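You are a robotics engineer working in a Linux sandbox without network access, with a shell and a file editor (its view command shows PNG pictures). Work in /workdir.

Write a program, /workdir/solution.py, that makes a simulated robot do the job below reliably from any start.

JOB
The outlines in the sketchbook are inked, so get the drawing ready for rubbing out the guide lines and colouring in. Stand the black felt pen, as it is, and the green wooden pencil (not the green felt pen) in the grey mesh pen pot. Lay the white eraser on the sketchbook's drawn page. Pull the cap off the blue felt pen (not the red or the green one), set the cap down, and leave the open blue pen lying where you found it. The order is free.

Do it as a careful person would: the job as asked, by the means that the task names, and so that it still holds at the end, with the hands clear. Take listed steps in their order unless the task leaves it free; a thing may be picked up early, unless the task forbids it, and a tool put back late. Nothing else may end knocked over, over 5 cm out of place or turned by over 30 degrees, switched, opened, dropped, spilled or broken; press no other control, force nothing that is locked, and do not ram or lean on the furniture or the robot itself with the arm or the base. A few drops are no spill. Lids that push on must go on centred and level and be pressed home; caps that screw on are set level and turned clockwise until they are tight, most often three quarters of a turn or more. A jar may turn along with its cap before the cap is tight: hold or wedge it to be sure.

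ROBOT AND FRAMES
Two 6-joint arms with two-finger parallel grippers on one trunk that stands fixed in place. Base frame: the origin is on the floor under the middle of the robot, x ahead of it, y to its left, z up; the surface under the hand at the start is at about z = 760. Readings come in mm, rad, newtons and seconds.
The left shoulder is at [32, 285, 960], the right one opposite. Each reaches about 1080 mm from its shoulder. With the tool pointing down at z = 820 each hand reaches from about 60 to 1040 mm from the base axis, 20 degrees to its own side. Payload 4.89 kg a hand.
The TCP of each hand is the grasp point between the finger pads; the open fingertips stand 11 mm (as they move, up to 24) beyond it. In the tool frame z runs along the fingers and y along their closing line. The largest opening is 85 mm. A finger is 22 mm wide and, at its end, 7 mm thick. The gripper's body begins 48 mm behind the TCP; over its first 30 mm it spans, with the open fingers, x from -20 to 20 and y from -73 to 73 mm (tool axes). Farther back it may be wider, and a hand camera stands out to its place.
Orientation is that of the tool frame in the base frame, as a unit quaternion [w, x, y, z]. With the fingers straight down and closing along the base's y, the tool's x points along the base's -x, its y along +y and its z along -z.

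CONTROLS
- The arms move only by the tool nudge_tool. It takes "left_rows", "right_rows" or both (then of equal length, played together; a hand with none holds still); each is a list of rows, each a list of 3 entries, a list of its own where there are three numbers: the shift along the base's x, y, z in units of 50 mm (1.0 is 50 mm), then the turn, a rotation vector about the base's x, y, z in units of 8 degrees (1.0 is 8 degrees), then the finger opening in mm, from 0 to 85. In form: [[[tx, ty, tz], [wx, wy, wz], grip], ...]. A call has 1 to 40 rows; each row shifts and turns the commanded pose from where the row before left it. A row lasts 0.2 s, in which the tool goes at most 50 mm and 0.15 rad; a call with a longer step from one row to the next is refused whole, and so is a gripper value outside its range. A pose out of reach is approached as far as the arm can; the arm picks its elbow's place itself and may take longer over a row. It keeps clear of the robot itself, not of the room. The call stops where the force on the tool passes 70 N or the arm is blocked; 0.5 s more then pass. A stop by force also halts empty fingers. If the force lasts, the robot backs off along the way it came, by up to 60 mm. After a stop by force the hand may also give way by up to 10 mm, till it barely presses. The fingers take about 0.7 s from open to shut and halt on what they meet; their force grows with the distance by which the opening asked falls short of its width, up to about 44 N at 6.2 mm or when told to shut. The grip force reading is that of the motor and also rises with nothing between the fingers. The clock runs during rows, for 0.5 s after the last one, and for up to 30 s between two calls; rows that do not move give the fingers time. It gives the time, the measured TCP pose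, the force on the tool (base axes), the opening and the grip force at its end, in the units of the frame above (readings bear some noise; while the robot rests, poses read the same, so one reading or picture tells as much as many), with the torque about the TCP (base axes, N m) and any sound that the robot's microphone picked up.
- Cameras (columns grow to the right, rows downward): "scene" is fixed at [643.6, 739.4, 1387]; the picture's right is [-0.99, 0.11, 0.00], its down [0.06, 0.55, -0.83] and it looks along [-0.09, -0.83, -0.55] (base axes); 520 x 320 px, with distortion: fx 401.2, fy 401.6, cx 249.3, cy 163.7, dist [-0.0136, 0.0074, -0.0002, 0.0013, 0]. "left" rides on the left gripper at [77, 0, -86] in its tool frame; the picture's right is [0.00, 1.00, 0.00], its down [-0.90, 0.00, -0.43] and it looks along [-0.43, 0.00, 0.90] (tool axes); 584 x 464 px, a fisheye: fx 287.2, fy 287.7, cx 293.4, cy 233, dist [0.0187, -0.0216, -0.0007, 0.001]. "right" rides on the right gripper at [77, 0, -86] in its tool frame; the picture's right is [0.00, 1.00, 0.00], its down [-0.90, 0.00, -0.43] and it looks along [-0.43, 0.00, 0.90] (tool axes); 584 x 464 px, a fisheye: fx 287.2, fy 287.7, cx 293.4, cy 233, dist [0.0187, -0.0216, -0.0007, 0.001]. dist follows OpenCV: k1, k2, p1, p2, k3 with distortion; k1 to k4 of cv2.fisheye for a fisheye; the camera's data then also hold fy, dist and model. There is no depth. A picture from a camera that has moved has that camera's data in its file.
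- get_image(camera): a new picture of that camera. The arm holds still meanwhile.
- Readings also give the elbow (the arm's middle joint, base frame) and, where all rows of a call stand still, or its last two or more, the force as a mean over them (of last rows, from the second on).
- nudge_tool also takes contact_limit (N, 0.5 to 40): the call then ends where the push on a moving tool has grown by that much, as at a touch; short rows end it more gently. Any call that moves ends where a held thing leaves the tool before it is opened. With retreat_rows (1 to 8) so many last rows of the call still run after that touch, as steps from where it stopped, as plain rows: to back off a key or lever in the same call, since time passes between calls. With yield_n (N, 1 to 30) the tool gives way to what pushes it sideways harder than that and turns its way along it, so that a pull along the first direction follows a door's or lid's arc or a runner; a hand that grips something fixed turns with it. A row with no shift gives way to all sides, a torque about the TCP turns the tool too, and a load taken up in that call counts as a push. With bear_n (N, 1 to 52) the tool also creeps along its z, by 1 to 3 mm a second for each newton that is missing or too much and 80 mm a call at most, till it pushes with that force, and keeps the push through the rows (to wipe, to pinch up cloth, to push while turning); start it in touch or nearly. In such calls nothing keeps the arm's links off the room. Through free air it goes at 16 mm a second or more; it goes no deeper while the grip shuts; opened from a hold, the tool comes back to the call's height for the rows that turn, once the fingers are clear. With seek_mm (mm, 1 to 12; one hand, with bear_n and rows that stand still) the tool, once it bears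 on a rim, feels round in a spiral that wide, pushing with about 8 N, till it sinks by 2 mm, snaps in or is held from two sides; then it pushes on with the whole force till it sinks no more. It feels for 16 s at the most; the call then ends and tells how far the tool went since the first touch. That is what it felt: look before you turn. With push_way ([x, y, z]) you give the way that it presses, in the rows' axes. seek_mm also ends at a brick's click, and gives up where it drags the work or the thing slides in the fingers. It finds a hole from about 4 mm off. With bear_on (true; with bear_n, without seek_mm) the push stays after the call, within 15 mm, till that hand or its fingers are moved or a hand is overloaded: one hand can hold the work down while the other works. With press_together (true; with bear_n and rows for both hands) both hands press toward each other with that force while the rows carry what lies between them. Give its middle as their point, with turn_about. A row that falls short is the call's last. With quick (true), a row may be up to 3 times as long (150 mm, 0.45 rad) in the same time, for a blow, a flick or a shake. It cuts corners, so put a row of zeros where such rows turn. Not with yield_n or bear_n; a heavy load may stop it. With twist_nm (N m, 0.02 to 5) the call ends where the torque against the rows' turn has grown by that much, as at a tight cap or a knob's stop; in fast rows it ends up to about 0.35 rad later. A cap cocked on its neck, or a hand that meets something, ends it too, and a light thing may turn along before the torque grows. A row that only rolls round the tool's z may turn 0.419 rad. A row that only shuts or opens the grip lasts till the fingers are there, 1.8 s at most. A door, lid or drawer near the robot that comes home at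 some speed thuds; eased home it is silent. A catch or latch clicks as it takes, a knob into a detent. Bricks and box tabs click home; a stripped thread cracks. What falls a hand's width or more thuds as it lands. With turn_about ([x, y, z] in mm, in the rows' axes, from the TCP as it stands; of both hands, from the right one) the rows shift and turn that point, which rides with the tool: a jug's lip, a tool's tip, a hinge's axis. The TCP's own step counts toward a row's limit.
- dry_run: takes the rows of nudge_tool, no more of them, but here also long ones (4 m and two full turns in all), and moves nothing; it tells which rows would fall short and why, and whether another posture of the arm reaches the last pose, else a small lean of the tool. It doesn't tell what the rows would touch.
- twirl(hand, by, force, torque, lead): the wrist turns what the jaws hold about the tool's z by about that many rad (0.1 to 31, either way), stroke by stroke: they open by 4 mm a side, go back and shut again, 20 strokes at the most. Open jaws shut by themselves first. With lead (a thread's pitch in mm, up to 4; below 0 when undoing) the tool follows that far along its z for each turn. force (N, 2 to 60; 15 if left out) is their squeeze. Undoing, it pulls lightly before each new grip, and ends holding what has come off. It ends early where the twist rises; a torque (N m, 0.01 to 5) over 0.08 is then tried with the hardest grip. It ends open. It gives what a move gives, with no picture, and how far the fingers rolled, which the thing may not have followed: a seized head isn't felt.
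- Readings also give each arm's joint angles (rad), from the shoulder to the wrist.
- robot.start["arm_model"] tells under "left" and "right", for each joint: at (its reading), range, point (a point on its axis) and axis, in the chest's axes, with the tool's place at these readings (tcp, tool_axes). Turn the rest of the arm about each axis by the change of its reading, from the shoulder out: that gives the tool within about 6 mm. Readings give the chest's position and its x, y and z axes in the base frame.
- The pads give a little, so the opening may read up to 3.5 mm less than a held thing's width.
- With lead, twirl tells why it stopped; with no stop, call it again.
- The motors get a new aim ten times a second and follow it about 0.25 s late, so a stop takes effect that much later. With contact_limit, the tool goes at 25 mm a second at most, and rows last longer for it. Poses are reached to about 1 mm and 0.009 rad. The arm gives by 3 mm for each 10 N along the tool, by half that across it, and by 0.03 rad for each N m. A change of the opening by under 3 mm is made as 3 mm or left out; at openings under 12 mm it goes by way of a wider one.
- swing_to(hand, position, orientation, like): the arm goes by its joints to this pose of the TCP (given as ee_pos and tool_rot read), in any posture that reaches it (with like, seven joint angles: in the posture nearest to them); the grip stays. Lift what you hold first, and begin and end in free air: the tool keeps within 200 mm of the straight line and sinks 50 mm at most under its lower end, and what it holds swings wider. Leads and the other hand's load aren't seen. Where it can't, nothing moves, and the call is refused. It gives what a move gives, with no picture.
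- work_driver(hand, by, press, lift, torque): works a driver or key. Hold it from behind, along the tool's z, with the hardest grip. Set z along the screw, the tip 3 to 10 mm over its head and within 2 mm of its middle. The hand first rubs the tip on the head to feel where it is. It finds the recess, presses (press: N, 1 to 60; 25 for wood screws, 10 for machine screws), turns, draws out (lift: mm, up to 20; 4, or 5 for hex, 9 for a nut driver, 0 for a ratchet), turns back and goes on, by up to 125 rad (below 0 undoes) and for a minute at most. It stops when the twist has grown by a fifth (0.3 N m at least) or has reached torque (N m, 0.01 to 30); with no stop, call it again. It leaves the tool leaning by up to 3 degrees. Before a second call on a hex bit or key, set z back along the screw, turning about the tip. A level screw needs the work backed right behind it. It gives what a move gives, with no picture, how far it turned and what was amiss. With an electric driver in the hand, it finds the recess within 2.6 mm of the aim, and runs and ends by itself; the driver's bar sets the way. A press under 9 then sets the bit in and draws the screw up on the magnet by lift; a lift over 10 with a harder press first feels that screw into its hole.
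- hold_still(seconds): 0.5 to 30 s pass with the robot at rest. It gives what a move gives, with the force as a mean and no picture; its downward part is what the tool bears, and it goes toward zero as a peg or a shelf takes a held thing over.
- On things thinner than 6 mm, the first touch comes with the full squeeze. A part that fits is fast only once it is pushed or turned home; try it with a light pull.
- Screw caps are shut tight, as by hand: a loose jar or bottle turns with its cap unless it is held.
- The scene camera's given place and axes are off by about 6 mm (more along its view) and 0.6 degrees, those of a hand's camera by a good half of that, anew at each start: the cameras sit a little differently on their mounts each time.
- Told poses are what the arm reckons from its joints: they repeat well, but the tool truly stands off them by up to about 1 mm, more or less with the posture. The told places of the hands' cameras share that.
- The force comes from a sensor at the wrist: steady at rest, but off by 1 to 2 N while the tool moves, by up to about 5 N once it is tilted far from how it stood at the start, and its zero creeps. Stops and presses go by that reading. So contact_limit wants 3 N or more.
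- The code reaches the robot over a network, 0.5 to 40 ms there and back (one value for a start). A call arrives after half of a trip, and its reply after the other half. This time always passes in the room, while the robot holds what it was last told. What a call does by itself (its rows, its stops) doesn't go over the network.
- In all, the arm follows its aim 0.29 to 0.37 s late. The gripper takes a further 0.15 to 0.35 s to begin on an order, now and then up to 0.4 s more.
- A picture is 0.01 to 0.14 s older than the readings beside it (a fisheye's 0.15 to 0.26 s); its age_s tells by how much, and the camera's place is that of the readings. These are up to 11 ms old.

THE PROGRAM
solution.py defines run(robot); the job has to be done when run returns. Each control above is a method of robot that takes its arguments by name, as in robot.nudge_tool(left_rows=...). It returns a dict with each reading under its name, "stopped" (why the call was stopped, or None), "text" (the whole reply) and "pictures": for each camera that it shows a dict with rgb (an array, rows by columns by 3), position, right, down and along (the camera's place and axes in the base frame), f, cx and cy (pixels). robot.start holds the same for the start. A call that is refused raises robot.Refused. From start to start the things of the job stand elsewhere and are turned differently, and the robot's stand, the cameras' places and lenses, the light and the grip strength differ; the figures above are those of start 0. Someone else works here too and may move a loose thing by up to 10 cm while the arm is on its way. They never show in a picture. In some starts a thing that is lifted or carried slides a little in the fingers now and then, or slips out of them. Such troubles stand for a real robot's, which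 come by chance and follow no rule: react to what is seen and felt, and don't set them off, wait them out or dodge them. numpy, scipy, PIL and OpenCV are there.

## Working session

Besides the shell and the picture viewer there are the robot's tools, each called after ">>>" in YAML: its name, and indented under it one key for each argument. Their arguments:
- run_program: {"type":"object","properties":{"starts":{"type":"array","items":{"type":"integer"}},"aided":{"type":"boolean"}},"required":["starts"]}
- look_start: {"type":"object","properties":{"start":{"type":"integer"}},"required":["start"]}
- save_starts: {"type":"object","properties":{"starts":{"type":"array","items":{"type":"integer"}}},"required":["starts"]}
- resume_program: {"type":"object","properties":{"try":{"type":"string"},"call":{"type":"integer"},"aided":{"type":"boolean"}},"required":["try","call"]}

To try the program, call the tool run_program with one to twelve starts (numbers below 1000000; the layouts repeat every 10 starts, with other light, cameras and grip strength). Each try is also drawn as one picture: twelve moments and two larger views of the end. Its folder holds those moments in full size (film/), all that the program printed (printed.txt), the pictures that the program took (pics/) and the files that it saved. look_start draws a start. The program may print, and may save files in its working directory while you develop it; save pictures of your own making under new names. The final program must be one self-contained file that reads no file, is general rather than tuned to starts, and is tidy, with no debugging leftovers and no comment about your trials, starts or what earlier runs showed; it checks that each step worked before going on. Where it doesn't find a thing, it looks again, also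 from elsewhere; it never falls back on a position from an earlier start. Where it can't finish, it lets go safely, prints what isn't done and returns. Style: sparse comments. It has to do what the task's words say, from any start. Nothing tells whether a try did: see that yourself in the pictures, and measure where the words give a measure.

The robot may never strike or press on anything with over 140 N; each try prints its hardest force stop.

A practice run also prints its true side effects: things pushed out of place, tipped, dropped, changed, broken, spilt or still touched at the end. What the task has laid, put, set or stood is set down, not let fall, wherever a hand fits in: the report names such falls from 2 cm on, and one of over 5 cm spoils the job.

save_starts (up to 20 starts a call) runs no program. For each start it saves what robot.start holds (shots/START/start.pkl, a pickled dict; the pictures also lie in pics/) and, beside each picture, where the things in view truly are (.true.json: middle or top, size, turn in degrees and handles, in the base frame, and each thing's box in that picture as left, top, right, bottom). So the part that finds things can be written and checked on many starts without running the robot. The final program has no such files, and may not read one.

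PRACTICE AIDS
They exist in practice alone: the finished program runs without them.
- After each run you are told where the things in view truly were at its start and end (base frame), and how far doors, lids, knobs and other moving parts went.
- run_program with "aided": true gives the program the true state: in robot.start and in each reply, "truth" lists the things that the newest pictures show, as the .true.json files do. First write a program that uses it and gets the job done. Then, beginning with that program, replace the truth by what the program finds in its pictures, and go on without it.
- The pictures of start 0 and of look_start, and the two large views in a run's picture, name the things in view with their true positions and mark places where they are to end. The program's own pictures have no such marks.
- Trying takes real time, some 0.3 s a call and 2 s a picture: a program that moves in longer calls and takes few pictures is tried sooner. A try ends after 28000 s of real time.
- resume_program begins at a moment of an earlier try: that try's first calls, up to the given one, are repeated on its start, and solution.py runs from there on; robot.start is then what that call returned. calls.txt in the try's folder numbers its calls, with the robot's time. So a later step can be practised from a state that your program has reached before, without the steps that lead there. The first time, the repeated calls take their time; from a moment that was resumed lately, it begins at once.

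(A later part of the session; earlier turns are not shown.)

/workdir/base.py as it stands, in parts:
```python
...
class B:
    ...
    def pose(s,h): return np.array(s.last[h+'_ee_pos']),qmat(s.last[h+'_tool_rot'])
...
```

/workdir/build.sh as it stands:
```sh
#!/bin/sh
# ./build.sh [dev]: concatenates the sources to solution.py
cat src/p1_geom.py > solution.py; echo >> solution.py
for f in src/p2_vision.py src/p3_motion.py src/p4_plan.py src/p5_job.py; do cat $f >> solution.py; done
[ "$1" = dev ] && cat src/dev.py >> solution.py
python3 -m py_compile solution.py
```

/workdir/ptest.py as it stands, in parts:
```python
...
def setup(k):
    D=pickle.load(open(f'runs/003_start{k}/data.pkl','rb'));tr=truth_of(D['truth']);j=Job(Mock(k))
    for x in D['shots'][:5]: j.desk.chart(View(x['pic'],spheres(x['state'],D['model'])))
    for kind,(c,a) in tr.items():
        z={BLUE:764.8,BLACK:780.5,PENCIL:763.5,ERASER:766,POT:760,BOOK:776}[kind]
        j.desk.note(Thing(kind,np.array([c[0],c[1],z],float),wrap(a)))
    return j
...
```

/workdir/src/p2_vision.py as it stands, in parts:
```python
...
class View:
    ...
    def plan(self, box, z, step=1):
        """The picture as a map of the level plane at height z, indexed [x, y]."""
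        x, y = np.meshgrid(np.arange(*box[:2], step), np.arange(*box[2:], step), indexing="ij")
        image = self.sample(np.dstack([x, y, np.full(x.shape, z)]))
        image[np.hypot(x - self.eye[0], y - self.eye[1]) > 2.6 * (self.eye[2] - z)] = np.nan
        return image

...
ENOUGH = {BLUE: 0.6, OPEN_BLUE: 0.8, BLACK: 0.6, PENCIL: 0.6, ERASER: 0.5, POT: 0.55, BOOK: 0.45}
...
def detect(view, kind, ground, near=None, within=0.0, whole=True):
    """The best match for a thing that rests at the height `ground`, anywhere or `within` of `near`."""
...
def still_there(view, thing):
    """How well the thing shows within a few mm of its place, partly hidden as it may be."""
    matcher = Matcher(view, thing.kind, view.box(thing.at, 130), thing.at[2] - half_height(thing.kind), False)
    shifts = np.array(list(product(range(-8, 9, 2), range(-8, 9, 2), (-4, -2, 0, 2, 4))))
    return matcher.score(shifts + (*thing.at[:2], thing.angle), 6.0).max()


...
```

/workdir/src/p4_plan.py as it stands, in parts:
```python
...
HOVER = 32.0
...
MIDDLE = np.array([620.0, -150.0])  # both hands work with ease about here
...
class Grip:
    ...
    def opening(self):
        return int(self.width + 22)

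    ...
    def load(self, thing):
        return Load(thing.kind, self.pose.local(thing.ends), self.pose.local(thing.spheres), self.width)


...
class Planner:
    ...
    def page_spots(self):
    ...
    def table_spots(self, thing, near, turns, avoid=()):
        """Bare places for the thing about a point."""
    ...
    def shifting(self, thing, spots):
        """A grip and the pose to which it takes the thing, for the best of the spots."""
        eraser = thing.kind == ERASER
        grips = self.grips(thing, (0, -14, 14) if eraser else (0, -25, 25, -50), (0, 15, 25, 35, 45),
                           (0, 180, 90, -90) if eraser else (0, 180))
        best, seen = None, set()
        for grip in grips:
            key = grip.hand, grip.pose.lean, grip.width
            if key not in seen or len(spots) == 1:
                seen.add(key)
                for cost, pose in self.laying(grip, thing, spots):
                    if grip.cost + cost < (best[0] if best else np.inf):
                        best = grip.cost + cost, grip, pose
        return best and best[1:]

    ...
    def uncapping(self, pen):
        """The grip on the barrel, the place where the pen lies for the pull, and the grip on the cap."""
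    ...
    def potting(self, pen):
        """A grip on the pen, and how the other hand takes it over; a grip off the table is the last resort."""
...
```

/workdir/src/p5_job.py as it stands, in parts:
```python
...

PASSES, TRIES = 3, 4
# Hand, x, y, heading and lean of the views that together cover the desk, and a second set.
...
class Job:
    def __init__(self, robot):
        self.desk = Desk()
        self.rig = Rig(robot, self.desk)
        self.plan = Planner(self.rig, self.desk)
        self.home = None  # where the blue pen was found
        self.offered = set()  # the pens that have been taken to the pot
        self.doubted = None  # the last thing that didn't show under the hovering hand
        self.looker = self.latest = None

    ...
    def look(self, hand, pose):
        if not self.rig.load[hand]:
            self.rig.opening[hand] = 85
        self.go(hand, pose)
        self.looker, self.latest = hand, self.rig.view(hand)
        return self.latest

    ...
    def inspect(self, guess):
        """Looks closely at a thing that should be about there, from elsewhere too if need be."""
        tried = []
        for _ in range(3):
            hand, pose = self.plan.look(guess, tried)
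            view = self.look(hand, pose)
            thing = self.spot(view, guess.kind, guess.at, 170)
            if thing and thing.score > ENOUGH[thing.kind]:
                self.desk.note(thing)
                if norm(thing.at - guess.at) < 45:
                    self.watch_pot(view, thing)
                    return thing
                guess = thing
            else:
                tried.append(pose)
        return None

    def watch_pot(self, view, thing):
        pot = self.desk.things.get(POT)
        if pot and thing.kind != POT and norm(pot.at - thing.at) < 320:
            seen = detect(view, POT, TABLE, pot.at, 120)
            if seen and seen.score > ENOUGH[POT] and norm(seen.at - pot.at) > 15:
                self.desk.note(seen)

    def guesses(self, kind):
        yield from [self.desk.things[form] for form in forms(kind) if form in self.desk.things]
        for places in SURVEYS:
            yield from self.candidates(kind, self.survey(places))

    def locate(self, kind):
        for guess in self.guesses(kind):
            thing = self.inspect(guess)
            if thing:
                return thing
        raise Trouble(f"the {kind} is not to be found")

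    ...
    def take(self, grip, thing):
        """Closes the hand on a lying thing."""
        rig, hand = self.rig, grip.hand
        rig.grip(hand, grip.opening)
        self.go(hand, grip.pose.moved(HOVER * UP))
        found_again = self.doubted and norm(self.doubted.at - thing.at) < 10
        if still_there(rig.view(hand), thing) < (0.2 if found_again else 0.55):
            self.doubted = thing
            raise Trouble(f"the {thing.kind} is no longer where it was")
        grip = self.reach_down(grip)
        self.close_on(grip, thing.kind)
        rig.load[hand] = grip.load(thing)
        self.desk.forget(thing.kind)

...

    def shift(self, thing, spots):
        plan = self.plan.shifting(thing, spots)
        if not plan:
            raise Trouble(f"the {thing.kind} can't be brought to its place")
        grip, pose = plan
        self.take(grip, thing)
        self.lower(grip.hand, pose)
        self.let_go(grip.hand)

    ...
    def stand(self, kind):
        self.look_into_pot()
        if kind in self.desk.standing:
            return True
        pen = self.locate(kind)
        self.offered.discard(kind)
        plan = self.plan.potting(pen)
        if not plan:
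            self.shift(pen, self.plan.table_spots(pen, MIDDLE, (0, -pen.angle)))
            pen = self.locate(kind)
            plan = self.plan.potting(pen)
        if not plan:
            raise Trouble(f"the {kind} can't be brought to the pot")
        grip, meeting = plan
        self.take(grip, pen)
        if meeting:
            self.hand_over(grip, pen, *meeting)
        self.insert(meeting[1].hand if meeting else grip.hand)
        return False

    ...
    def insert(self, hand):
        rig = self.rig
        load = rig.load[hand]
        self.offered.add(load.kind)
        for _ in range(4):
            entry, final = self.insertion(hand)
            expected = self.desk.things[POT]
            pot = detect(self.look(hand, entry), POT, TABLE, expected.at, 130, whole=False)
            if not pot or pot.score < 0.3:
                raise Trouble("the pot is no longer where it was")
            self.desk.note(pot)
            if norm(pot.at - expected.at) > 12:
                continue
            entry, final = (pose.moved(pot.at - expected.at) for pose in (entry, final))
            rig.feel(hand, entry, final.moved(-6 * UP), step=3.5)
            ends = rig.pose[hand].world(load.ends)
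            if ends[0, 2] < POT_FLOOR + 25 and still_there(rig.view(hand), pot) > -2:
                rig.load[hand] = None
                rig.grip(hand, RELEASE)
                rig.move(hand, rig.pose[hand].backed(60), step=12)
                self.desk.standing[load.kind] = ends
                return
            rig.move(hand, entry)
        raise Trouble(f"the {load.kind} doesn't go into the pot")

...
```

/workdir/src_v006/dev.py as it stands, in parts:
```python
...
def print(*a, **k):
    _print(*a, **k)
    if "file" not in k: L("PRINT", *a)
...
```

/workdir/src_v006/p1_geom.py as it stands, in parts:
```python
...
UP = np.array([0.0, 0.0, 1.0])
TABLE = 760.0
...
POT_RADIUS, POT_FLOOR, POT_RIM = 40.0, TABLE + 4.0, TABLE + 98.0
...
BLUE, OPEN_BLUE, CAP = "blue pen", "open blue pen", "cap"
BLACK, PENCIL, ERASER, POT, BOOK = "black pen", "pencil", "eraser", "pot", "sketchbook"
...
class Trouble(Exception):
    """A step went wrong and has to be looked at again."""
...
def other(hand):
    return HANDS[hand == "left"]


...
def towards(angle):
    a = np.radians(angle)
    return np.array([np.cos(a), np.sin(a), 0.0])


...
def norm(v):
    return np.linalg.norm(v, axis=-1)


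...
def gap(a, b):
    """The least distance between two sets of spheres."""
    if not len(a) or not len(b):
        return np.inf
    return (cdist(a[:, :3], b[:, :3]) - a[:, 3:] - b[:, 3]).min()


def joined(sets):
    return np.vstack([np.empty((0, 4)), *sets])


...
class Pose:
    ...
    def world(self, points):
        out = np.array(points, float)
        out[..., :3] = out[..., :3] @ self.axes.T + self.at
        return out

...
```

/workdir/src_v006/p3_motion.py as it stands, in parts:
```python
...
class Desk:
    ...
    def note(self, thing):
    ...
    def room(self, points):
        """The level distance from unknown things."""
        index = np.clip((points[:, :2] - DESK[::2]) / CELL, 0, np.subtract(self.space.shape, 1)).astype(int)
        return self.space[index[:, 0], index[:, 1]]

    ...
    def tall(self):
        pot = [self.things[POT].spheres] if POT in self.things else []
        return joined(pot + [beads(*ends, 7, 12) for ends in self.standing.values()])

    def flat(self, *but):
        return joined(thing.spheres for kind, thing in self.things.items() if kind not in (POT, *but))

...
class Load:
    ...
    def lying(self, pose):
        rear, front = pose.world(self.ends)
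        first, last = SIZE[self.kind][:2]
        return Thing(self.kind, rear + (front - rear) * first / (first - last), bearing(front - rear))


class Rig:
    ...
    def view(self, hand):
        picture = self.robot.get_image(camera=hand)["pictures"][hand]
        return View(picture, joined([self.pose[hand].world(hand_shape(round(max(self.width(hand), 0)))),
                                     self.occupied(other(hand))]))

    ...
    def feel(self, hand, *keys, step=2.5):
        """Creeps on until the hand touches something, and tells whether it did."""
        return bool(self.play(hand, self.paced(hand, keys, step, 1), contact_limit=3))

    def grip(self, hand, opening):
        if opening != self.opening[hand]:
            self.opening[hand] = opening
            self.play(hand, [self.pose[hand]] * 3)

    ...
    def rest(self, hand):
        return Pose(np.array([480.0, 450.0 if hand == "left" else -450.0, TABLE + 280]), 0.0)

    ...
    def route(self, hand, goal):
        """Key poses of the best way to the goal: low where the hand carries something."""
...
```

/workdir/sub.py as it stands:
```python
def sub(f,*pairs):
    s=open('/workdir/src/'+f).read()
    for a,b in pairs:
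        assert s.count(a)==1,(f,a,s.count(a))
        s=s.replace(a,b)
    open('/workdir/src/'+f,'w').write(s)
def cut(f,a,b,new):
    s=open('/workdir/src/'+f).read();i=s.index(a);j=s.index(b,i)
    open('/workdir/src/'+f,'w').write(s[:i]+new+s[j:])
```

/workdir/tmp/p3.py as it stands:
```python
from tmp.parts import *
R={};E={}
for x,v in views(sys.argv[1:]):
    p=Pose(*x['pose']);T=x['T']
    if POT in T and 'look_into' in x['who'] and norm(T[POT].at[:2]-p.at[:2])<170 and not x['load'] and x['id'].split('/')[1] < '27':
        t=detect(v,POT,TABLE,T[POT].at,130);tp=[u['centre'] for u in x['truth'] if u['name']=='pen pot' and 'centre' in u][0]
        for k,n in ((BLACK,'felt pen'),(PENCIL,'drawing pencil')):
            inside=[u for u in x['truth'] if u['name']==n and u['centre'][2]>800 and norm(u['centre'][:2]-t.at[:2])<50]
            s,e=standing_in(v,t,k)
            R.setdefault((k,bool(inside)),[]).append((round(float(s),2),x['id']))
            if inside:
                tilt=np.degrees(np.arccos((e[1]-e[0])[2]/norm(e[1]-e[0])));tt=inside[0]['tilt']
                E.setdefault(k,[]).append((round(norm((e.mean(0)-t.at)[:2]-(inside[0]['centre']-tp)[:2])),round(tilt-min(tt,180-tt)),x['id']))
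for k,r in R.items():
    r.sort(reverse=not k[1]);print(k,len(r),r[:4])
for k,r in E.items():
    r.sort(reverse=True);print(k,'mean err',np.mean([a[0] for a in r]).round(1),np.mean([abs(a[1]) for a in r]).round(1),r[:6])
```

```bash
cd /workdir; export PYTHONPATH=$PYTHONPATH:/workdir; sed -i "s/(inside\[0\]\['centre'\]-tp)/np.subtract(inside[0]['centre'],tp)/" tmp/p3.py; (PYTHONPATH=/workdir/tmp/v0.7:$PYTHONPATH python3 tmp/p3.py 006 007 > tmp/a.txt & python3 tmp/p3.py 006 007 > tmp/b.txt; wait); cat tmp/a.txt tmp/b.txt; for p in "23 black" "22 pencil" "21 pencil"; do set -- $p; echo == $p; grep -B1 "held $2" runs/007_start$1/log.txt | grep -v '^--' | paste - - | awk '{print $1,$3,$4,"|",$0}' | sed -E 's/ \|.*err\(tool\)/ /' | cut -c1-110; done
```

```text
('black pen', True) 70 [(0.61, '006.10/24'), (0.64, '006.16/26'), (0.72, '006.10/25'), (0.76, '006.10/13')]
('pencil', False) 41 [(0.14, '006.18/19'), (0.12, '006.13/19'), (0.12, '006.13/13'), (0.11, '007.23/23')]
('pencil', True) 29 [(0.29, '006.10/25'), (0.76, '007.29/24'), (0.78, '006.10/24'), (0.78, '006.16/26')]
black pen mean err 13.4 14.4 [(26, -26, '007.20/26'), (26, -32, '007.25/19'), (26, -32, '007.25/13'), (26, -33, '007.28/26'), (26, -33, '007.25/26'), (25, -31, '007.25/24')]
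pencil mean err 4.4 7.1 [(11, -17, '006.16/24'), (10, -7, '006.13/24'), (9, -13, '006.11/26'), (9, -19, '006.13/26'), (8, -13, '006.15/26'), (8, -30, '007.24/24')]
('black pen', True) 70 [(0.63, '006.10/24'), (0.63, '006.16/26'), (0.66, '006.10/25'), (0.77, '006.10/13')]
('pencil', False) 41 [(0.13, '006.18/19'), (0.12, '006.18/13'), (0.12, '006.13/13'), (0.1, '006.13/19')]
('pencil', True) 29 [(0.28, '006.10/25'), (0.73, '007.26/24'), (0.77, '007.20/24'), (0.77, '007.29/24')]
black pen mean err 4.5 3.6 [(16, 0, '006.13/24'), (16, -12, '007.25/26'), (16, -12, '007.25/24'), (15, -2, '006.13/13'), (14, -2, '006.13/19'), (13, -13, '007.28/24')]
pencil mean err 2.4 1.0 [(8, 1, '006.10/25'), (7, -5, '007.26/26'), (6, -3, '007.26/24'), (3, 1, '007.28/26'), (3, 0, '007.29/24'), (3, -1, '006.12/26')]
== 23 black
#46 l play<grip<hand_over<stand  [ 0.9 -0.4 -0.5] tilt 89 exp 90.0
#47 r play<move<travel<hand_over  [ 0.3 -0.5 -1.4] tilt 89 exp 90.0
#48 l play<move<travel<hand_over  [ 0.9 -0.4 -1.6] tilt 89 exp 90.0
#49 l play<feel<hand_over<stand  [ 0.9 -0.4 -1.6] tilt 89 exp 90.0
#50 l play<grip<close_on<hand_over  [ 1.3 -0.4 -0.7] tilt 89 exp 90.0
#51 r play<grip<hand_over<stand  [0.9 1.  0.6] tilt 89 exp 90.0
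#52 r play<move<hand_over<stand  [0.9 1.  0.6] tilt 89 exp 90.0
#53 r play<move<park<hand_over  [0.9 1.  0.6] tilt 89 exp 90.0
#54 l play<move<travel<go  [-1.4  1.   2.3] tilt 6 exp 12.0
#55 11 l  [-1.6  0.3  2.2] tilt 6 exp 12.0
#56 l play<feel<insert<stand  [-7.9 -0.2 -4.1] tilt 6 exp 12.0
#57 12 l  [-1.6 -0.4  1.7] tilt 6 exp 12.0
== 22 pencil
#112 l play<grip<hand_over<stand  [ 5.8 -0.   2.9] tilt 90 exp 90.0
#113 r play<move<travel<hand_over  [6.3 1.  3. ] tilt 90 exp 90.0
#114 l play<move<travel<hand_over  [5.6 0.8 3.2] tilt 90 exp 90.0
#115 l play<feel<hand_over<stand  [5.6 0.8 3.2] tilt 90 exp 90.0
#116 l play<grip<close_on<hand_over  [ 5.6 -0.2  3.2] tilt 90 exp 90.0
#117 r play<grip<hand_over<stand  [-5.3  0.2 -3.7] tilt 90 exp 90.0
#118 r play<move<hand_over<stand  [-5.3  0.2 -3.7] tilt 90 exp 90.0
#119 r play<move<park<hand_over  [-5.3  0.2 -3.7] tilt 90 exp 90.0
#120 l play<move<travel<go  [-8.   0.6 -3.7] tilt 12 exp 12.0
#121 28 l  [-7.1  0.1 -2.8] tilt 12 exp 12.0
#122 l play<feel<insert<stand  [-7.8 -0.7 -2.6] tilt 12 exp 12.0
#123 29 l  [-7.6 -0.5 -2.7] tilt 12 exp 12.0
== 21 pencil
#91 l play<grip<hand_over<stand  [-6.8  0.3 -3.1] tilt 90 exp 90.0
#92 r play<move<travel<hand_over  [-7.3  0.  -3.3] tilt 90 exp 90.0
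#93 l play<move<travel<hand_over  [-7.3  0.6 -2. ] tilt 90 exp 90.0
#94 l play<feel<hand_over<stand  [-7.3  0.6 -2. ] tilt 90 exp 90.0
#95 l play<grip<close_on<hand_over  [-7.3  0.6 -2. ] tilt 90 exp 90.0
#96 r play<grip<hand_over<stand  [ 4.9 -0.6  5.7] tilt 90 exp 90.0
#97 r play<move<hand_over<stand  [ 4.9 -0.6  5.7] tilt 90 exp 90.0
#98 r play<move<park<hand_over  [ 4.9 -0.6  5.7] tilt 90 exp 90.0
#99 l play<move<travel<go  [ 5.2 -1.6  4.9] tilt 20 exp 20.0
#100 22 l  [ 5.2 -0.5  5.3] tilt 20 exp 20.0
#101 l play<feel<insert<stand  [-3.7  0.  -6.1] tilt 20 exp 20.0
#102 23 l  [ 4.7 -0.1  5.6] tilt 20 exp 20.0
```

```bash
cd /workdir; export PYTHONPATH=$PYTHONPATH:/workdir; python3 - <<'E'
from sub import *
sub('p5_job.py',("        self.doubted = None  # the last thing that didn't show under the hovering hand\n","        self.doubted = []  # things that once didn't show to the hand above them\n"),
('''                    self.watch_pot(view, thing)
''','''                    if thing.kind != POT:
                        self.pot_moved(view, 15, whole=True)
'''),
('''        found_again = self.doubted and norm(self.doubted.at - thing.at) < 10
        if still_there(rig.view(hand), thing) < (0.2 if found_again else 0.55):
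            self.doubted = thing
            raise Trouble(f"the {thing.kind} is no longer where it was")
''','''        self.confirm(rig.view(hand), thing)
'''))
cut('p5_job.py',"    def watch_pot","    def guesses",'''    def pot_moved(self, view, leeway, whole=False):
        """Whether the view shows the pot away from its place; it is then noted anew."""
        pot = self.desk.things.get(POT)
        seen = pot and detect(view, POT, TABLE, pot.at, 130, whole)
        moved = bool(seen and seen.score > ENOUGH[POT] and norm(seen.at - pot.at) > leeway)
        if moved:
            self.desk.note(seen)
        return moved

    def confirm(self, view, thing):
        """The last look at a thing. Where it fails, but a new search finds the same place, that counts."""
        found_again = any(old.kind == thing.kind and norm(old.at - thing.at) < 10 for old in self.doubted)
        if not found_again and still_there(view, thing) < 0.53:
            self.doubted.append(thing)
            raise Trouble(f"the {thing.kind} is no longer where it was")

''')
cut('p5_job.py',"            expected = self.desk.things[POT]","                rig.load[hand] = None",'''            view = self.look(hand, entry)
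            if self.pot_moved(view, 14):
                continue
            self.confirm(view, self.desk.things[POT])
            rig.feel(hand, final.moved(-6 * UP), step=3.5)
            ends = rig.pose[hand].world(load.ends)
            if ends[0, 2] < POT_FLOOR + 25 and not self.pot_moved(rig.view(hand), 30):
''')
E
./build.sh; cat > rand.py <<'E'
# random displacement of the eraser / pot: does the planner find a way?
from ptest import *
import copy
rng=np.random.default_rng(int(sys.argv[1]));what=sys.argv[2]
for k in map(int,sys.argv[3:]):
    j0=setup(k);bad=[];n=0;costs=[]
    for it in range(200):
        if n>=(14 if what=='e' else 5): break
        j=copy.deepcopy(j0);T=j.desk.things;kind=ERASER if what=='e' else POT
        old=T.pop(kind);new=replace(old,at=old.at+rng.uniform(50,100)*towards(rng.uniform(0,360)),angle=old.angle+rng.uniform(-15,15))
        if gap(new.spheres,joined([j.desk.flat(),j.desk.tall()]))<8 or j.desk.room(new.spheres).min()<8 or new.at[0]<T[BLUE].at[0]-130: continue
        j.desk.note(new);n+=1;tag=(new.at[:2]-T[POT].at[:2]*(what=='e')).round().astype(int).tolist()
        try:
            if what=='p':
                r=j.plan.uncapping(T[BLUE])
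                if not r: bad.append(('cap',tag))
            p=T[POT].at;a=towards(rng.uniform(0,45))
            for kind in (BLACK,PENCIL):
                if what=='p':
                    r=j.plan.potting(T[kind])
                    if not r:
                        g,q=j.plan.shifting(T[kind],j.plan.table_spots(T[kind],MIDDLE,(0,-T[kind].angle)));j.desk.note(g.load(T[kind]).lying(q));r=j.plan.potting(T[kind])
                    if not r: bad.append((kind,tag))
                del T[kind];j.desk.standing[kind]=np.array([p-22*a+4*UP,p+52*a+126*UP])
                if kind==BLACK:
                    j.plan.look(T[ERASER],[])
                    r=j.plan.shifting(T[ERASER],j.plan.page_spots())
                    if not r: bad.append(('eraser',tag,round(new.angle),round(gap(T[ERASER].spheres,j.desk.tall())),round(gap(T[ERASER].spheres,j.desk.flat(ERASER)))))
                    else:
                        costs.append(round(r[0].cost));h=r[0].hand;j.rig.opening[h]=r[0].opening;j.rig.pose[other(h)]=j.rig.rest(other(h));j.rig.pose[h]=j.rig.rest(h)
                        if j.rig.route(h,r[0].pose.moved(HOVER*UP)) is None: bad.append(('noway',tag))
                        j.rig.pose[h]=r[0].pose;j.rig.load[h]=r[0].load(T.pop(ERASER))
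                        if j.rig.route(h,r[1].moved(14*UP)) is None: bad.append(('nocarry',tag))
                        j.rig.load[h]=None
        except Trouble as t: bad.append((str(t),tag))
    print(k,n,'costs',sorted(costs)[-4:],bad,flush=True)
E
(python3 rand.py 1 e 0 1 2 3 4 > tmp/a.txt 2>&1 & python3 rand.py 1 e 5 6 7 8 9 > tmp/b.txt 2>&1; wait); cat tmp/a.txt tmp/b.txt
```

```text
0 14 costs [27, 30, 38, 41] []
1 14 costs [9, 16, 17, 27] []
2 14 costs [41, 49, 54, 83] [('eraser', [111, 11], 187, 39, 128), ('eraser', [113, -11], 180, 40, 112), ('eraser', [114, -4], 176, 41, 120), ('eraser', [86, -6], 177, 13, 106), ('eraser', [95, 1], 175, 22, 116), ('eraser', [82, 14], 169, 12, 126)]
3 14 costs [18, 19, 20, 22] []
4 14 costs [45, 48, 57, 75] [('eraser', [73, 19], -78, 24, 124)]
5 14 costs [13, 13, 13, 14] []
6 14 costs [12, 12, 12, 19] []
7 14 costs [17, 22, 27, 54] []
8 14 costs [19, 20, 20, 39] []
9 14 costs [11, 11, 11, 24] []
```

```bash
cd /workdir; export PYTHONPATH=$PYTHONPATH:/workdir; python3 - <<'E'
from sub import *
cut('p5_job.py',"    def shift(self","        if not plan:",'''    def shift(self, thing, spots=()):
        """Lays the thing on one of the spots or, failing that, in the open where it is easier to take."""
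        plan = (self.plan.shifting(thing, spots)
                or self.plan.shifting(thing, self.plan.table_spots(thing, MIDDLE, (0, -thing.angle))))
''')
sub('p5_job.py',('''            self.shift(pen, self.plan.table_spots(pen, MIDDLE, (0, -pen.angle)))
            pen = self.locate(kind)
            plan = self.plan.potting(pen)
        if not plan:
            raise Trouble(f"the {kind} can't be brought to the pot")
''','''            self.shift(pen)
            return False
'''),("can't be brought to its place","can't be taken"),("PASSES, TRIES = 3, 4","PASSES, TRIES = 3, 5"))
sub('p4_plan.py',('''(0, -14, 14) if eraser else (0, -25, 25, -50), (0, 15, 25, 35, 45),
                           (0, 180, 90, -90) if eraser else (0, 180))''','''(0, -12, 12, -22, 22) if eraser else (0, -25, 25, -50),
                           (0, 15, 25, 35, 45, -15, -25, -35, -45), (0, 180, 90, -90) if eraser else (0, 180))'''),
('''            key = grip.hand, grip.pose.lean, grip.width
''','''            if best and grip.cost >= best[0]:
                break
            key = grip.hand, grip.pose.lean, grip.width
'''))
E
./build.sh; sed -i "s/r=j.plan.shifting(T\[ERASER\],j.plan.page_spots())/r=j.plan.shifting(T[ERASER],j.plan.page_spots()) or j.plan.shifting(T[ERASER],j.plan.table_spots(T[ERASER],MIDDLE,(0,-T[ERASER].angle)))/" rand.py; (python3 rand.py 1 e 2 4 2 0 > tmp/a.txt 2>&1 & python3 rand.py 1 p 0 1 2 3 4 5 6 7 8 9 > tmp/b.txt 2>&1; wait); cat tmp/a.txt tmp/b.txt
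```

```text
2 14 costs [20, 39, 63, 74] []
4 14 costs [38, 39, 58, 116] []
2 14 costs [56, 56, 63, 63] []
0 14 costs [16, 19, 24, 25] []
0 5 costs [11, 11, 15, 15] []
1 5 costs [8, 8, 11, 13] []
2 5 costs [15, 15, 86, 88] []
3 5 costs [19, 19, 19, 19] []
4 5 costs [50, 50, 50, 50] []
5 5 costs [13, 13, 13, 13] []
6 5 costs [11, 11, 11, 11] []
7 5 costs [16, 16, 16, 16] []
8 5 costs [19, 19, 19, 19] []
9 5 costs [10, 10, 10, 10] []
```

```bash
cd /workdir; ls; wc -l src/*.py solution.py
```

```text
__pycache__
base.py
build.sh
fp.py
mont.py
pics
ptest.py
rand.py
rtest.py
runs
shots
solution.py
src
src_v006
start0
stats.py
sub.py
tmp
tools_show.py
vshow.py
vtest.py
when.py
    95 src/dev.py
   226 src/p1_geom.py
   299 src/p2_vision.py
   254 src/p3_motion.py
   248 src/p4_plan.py
   352 src/p5_job.py
  1380 solution.py
  2854 total
```

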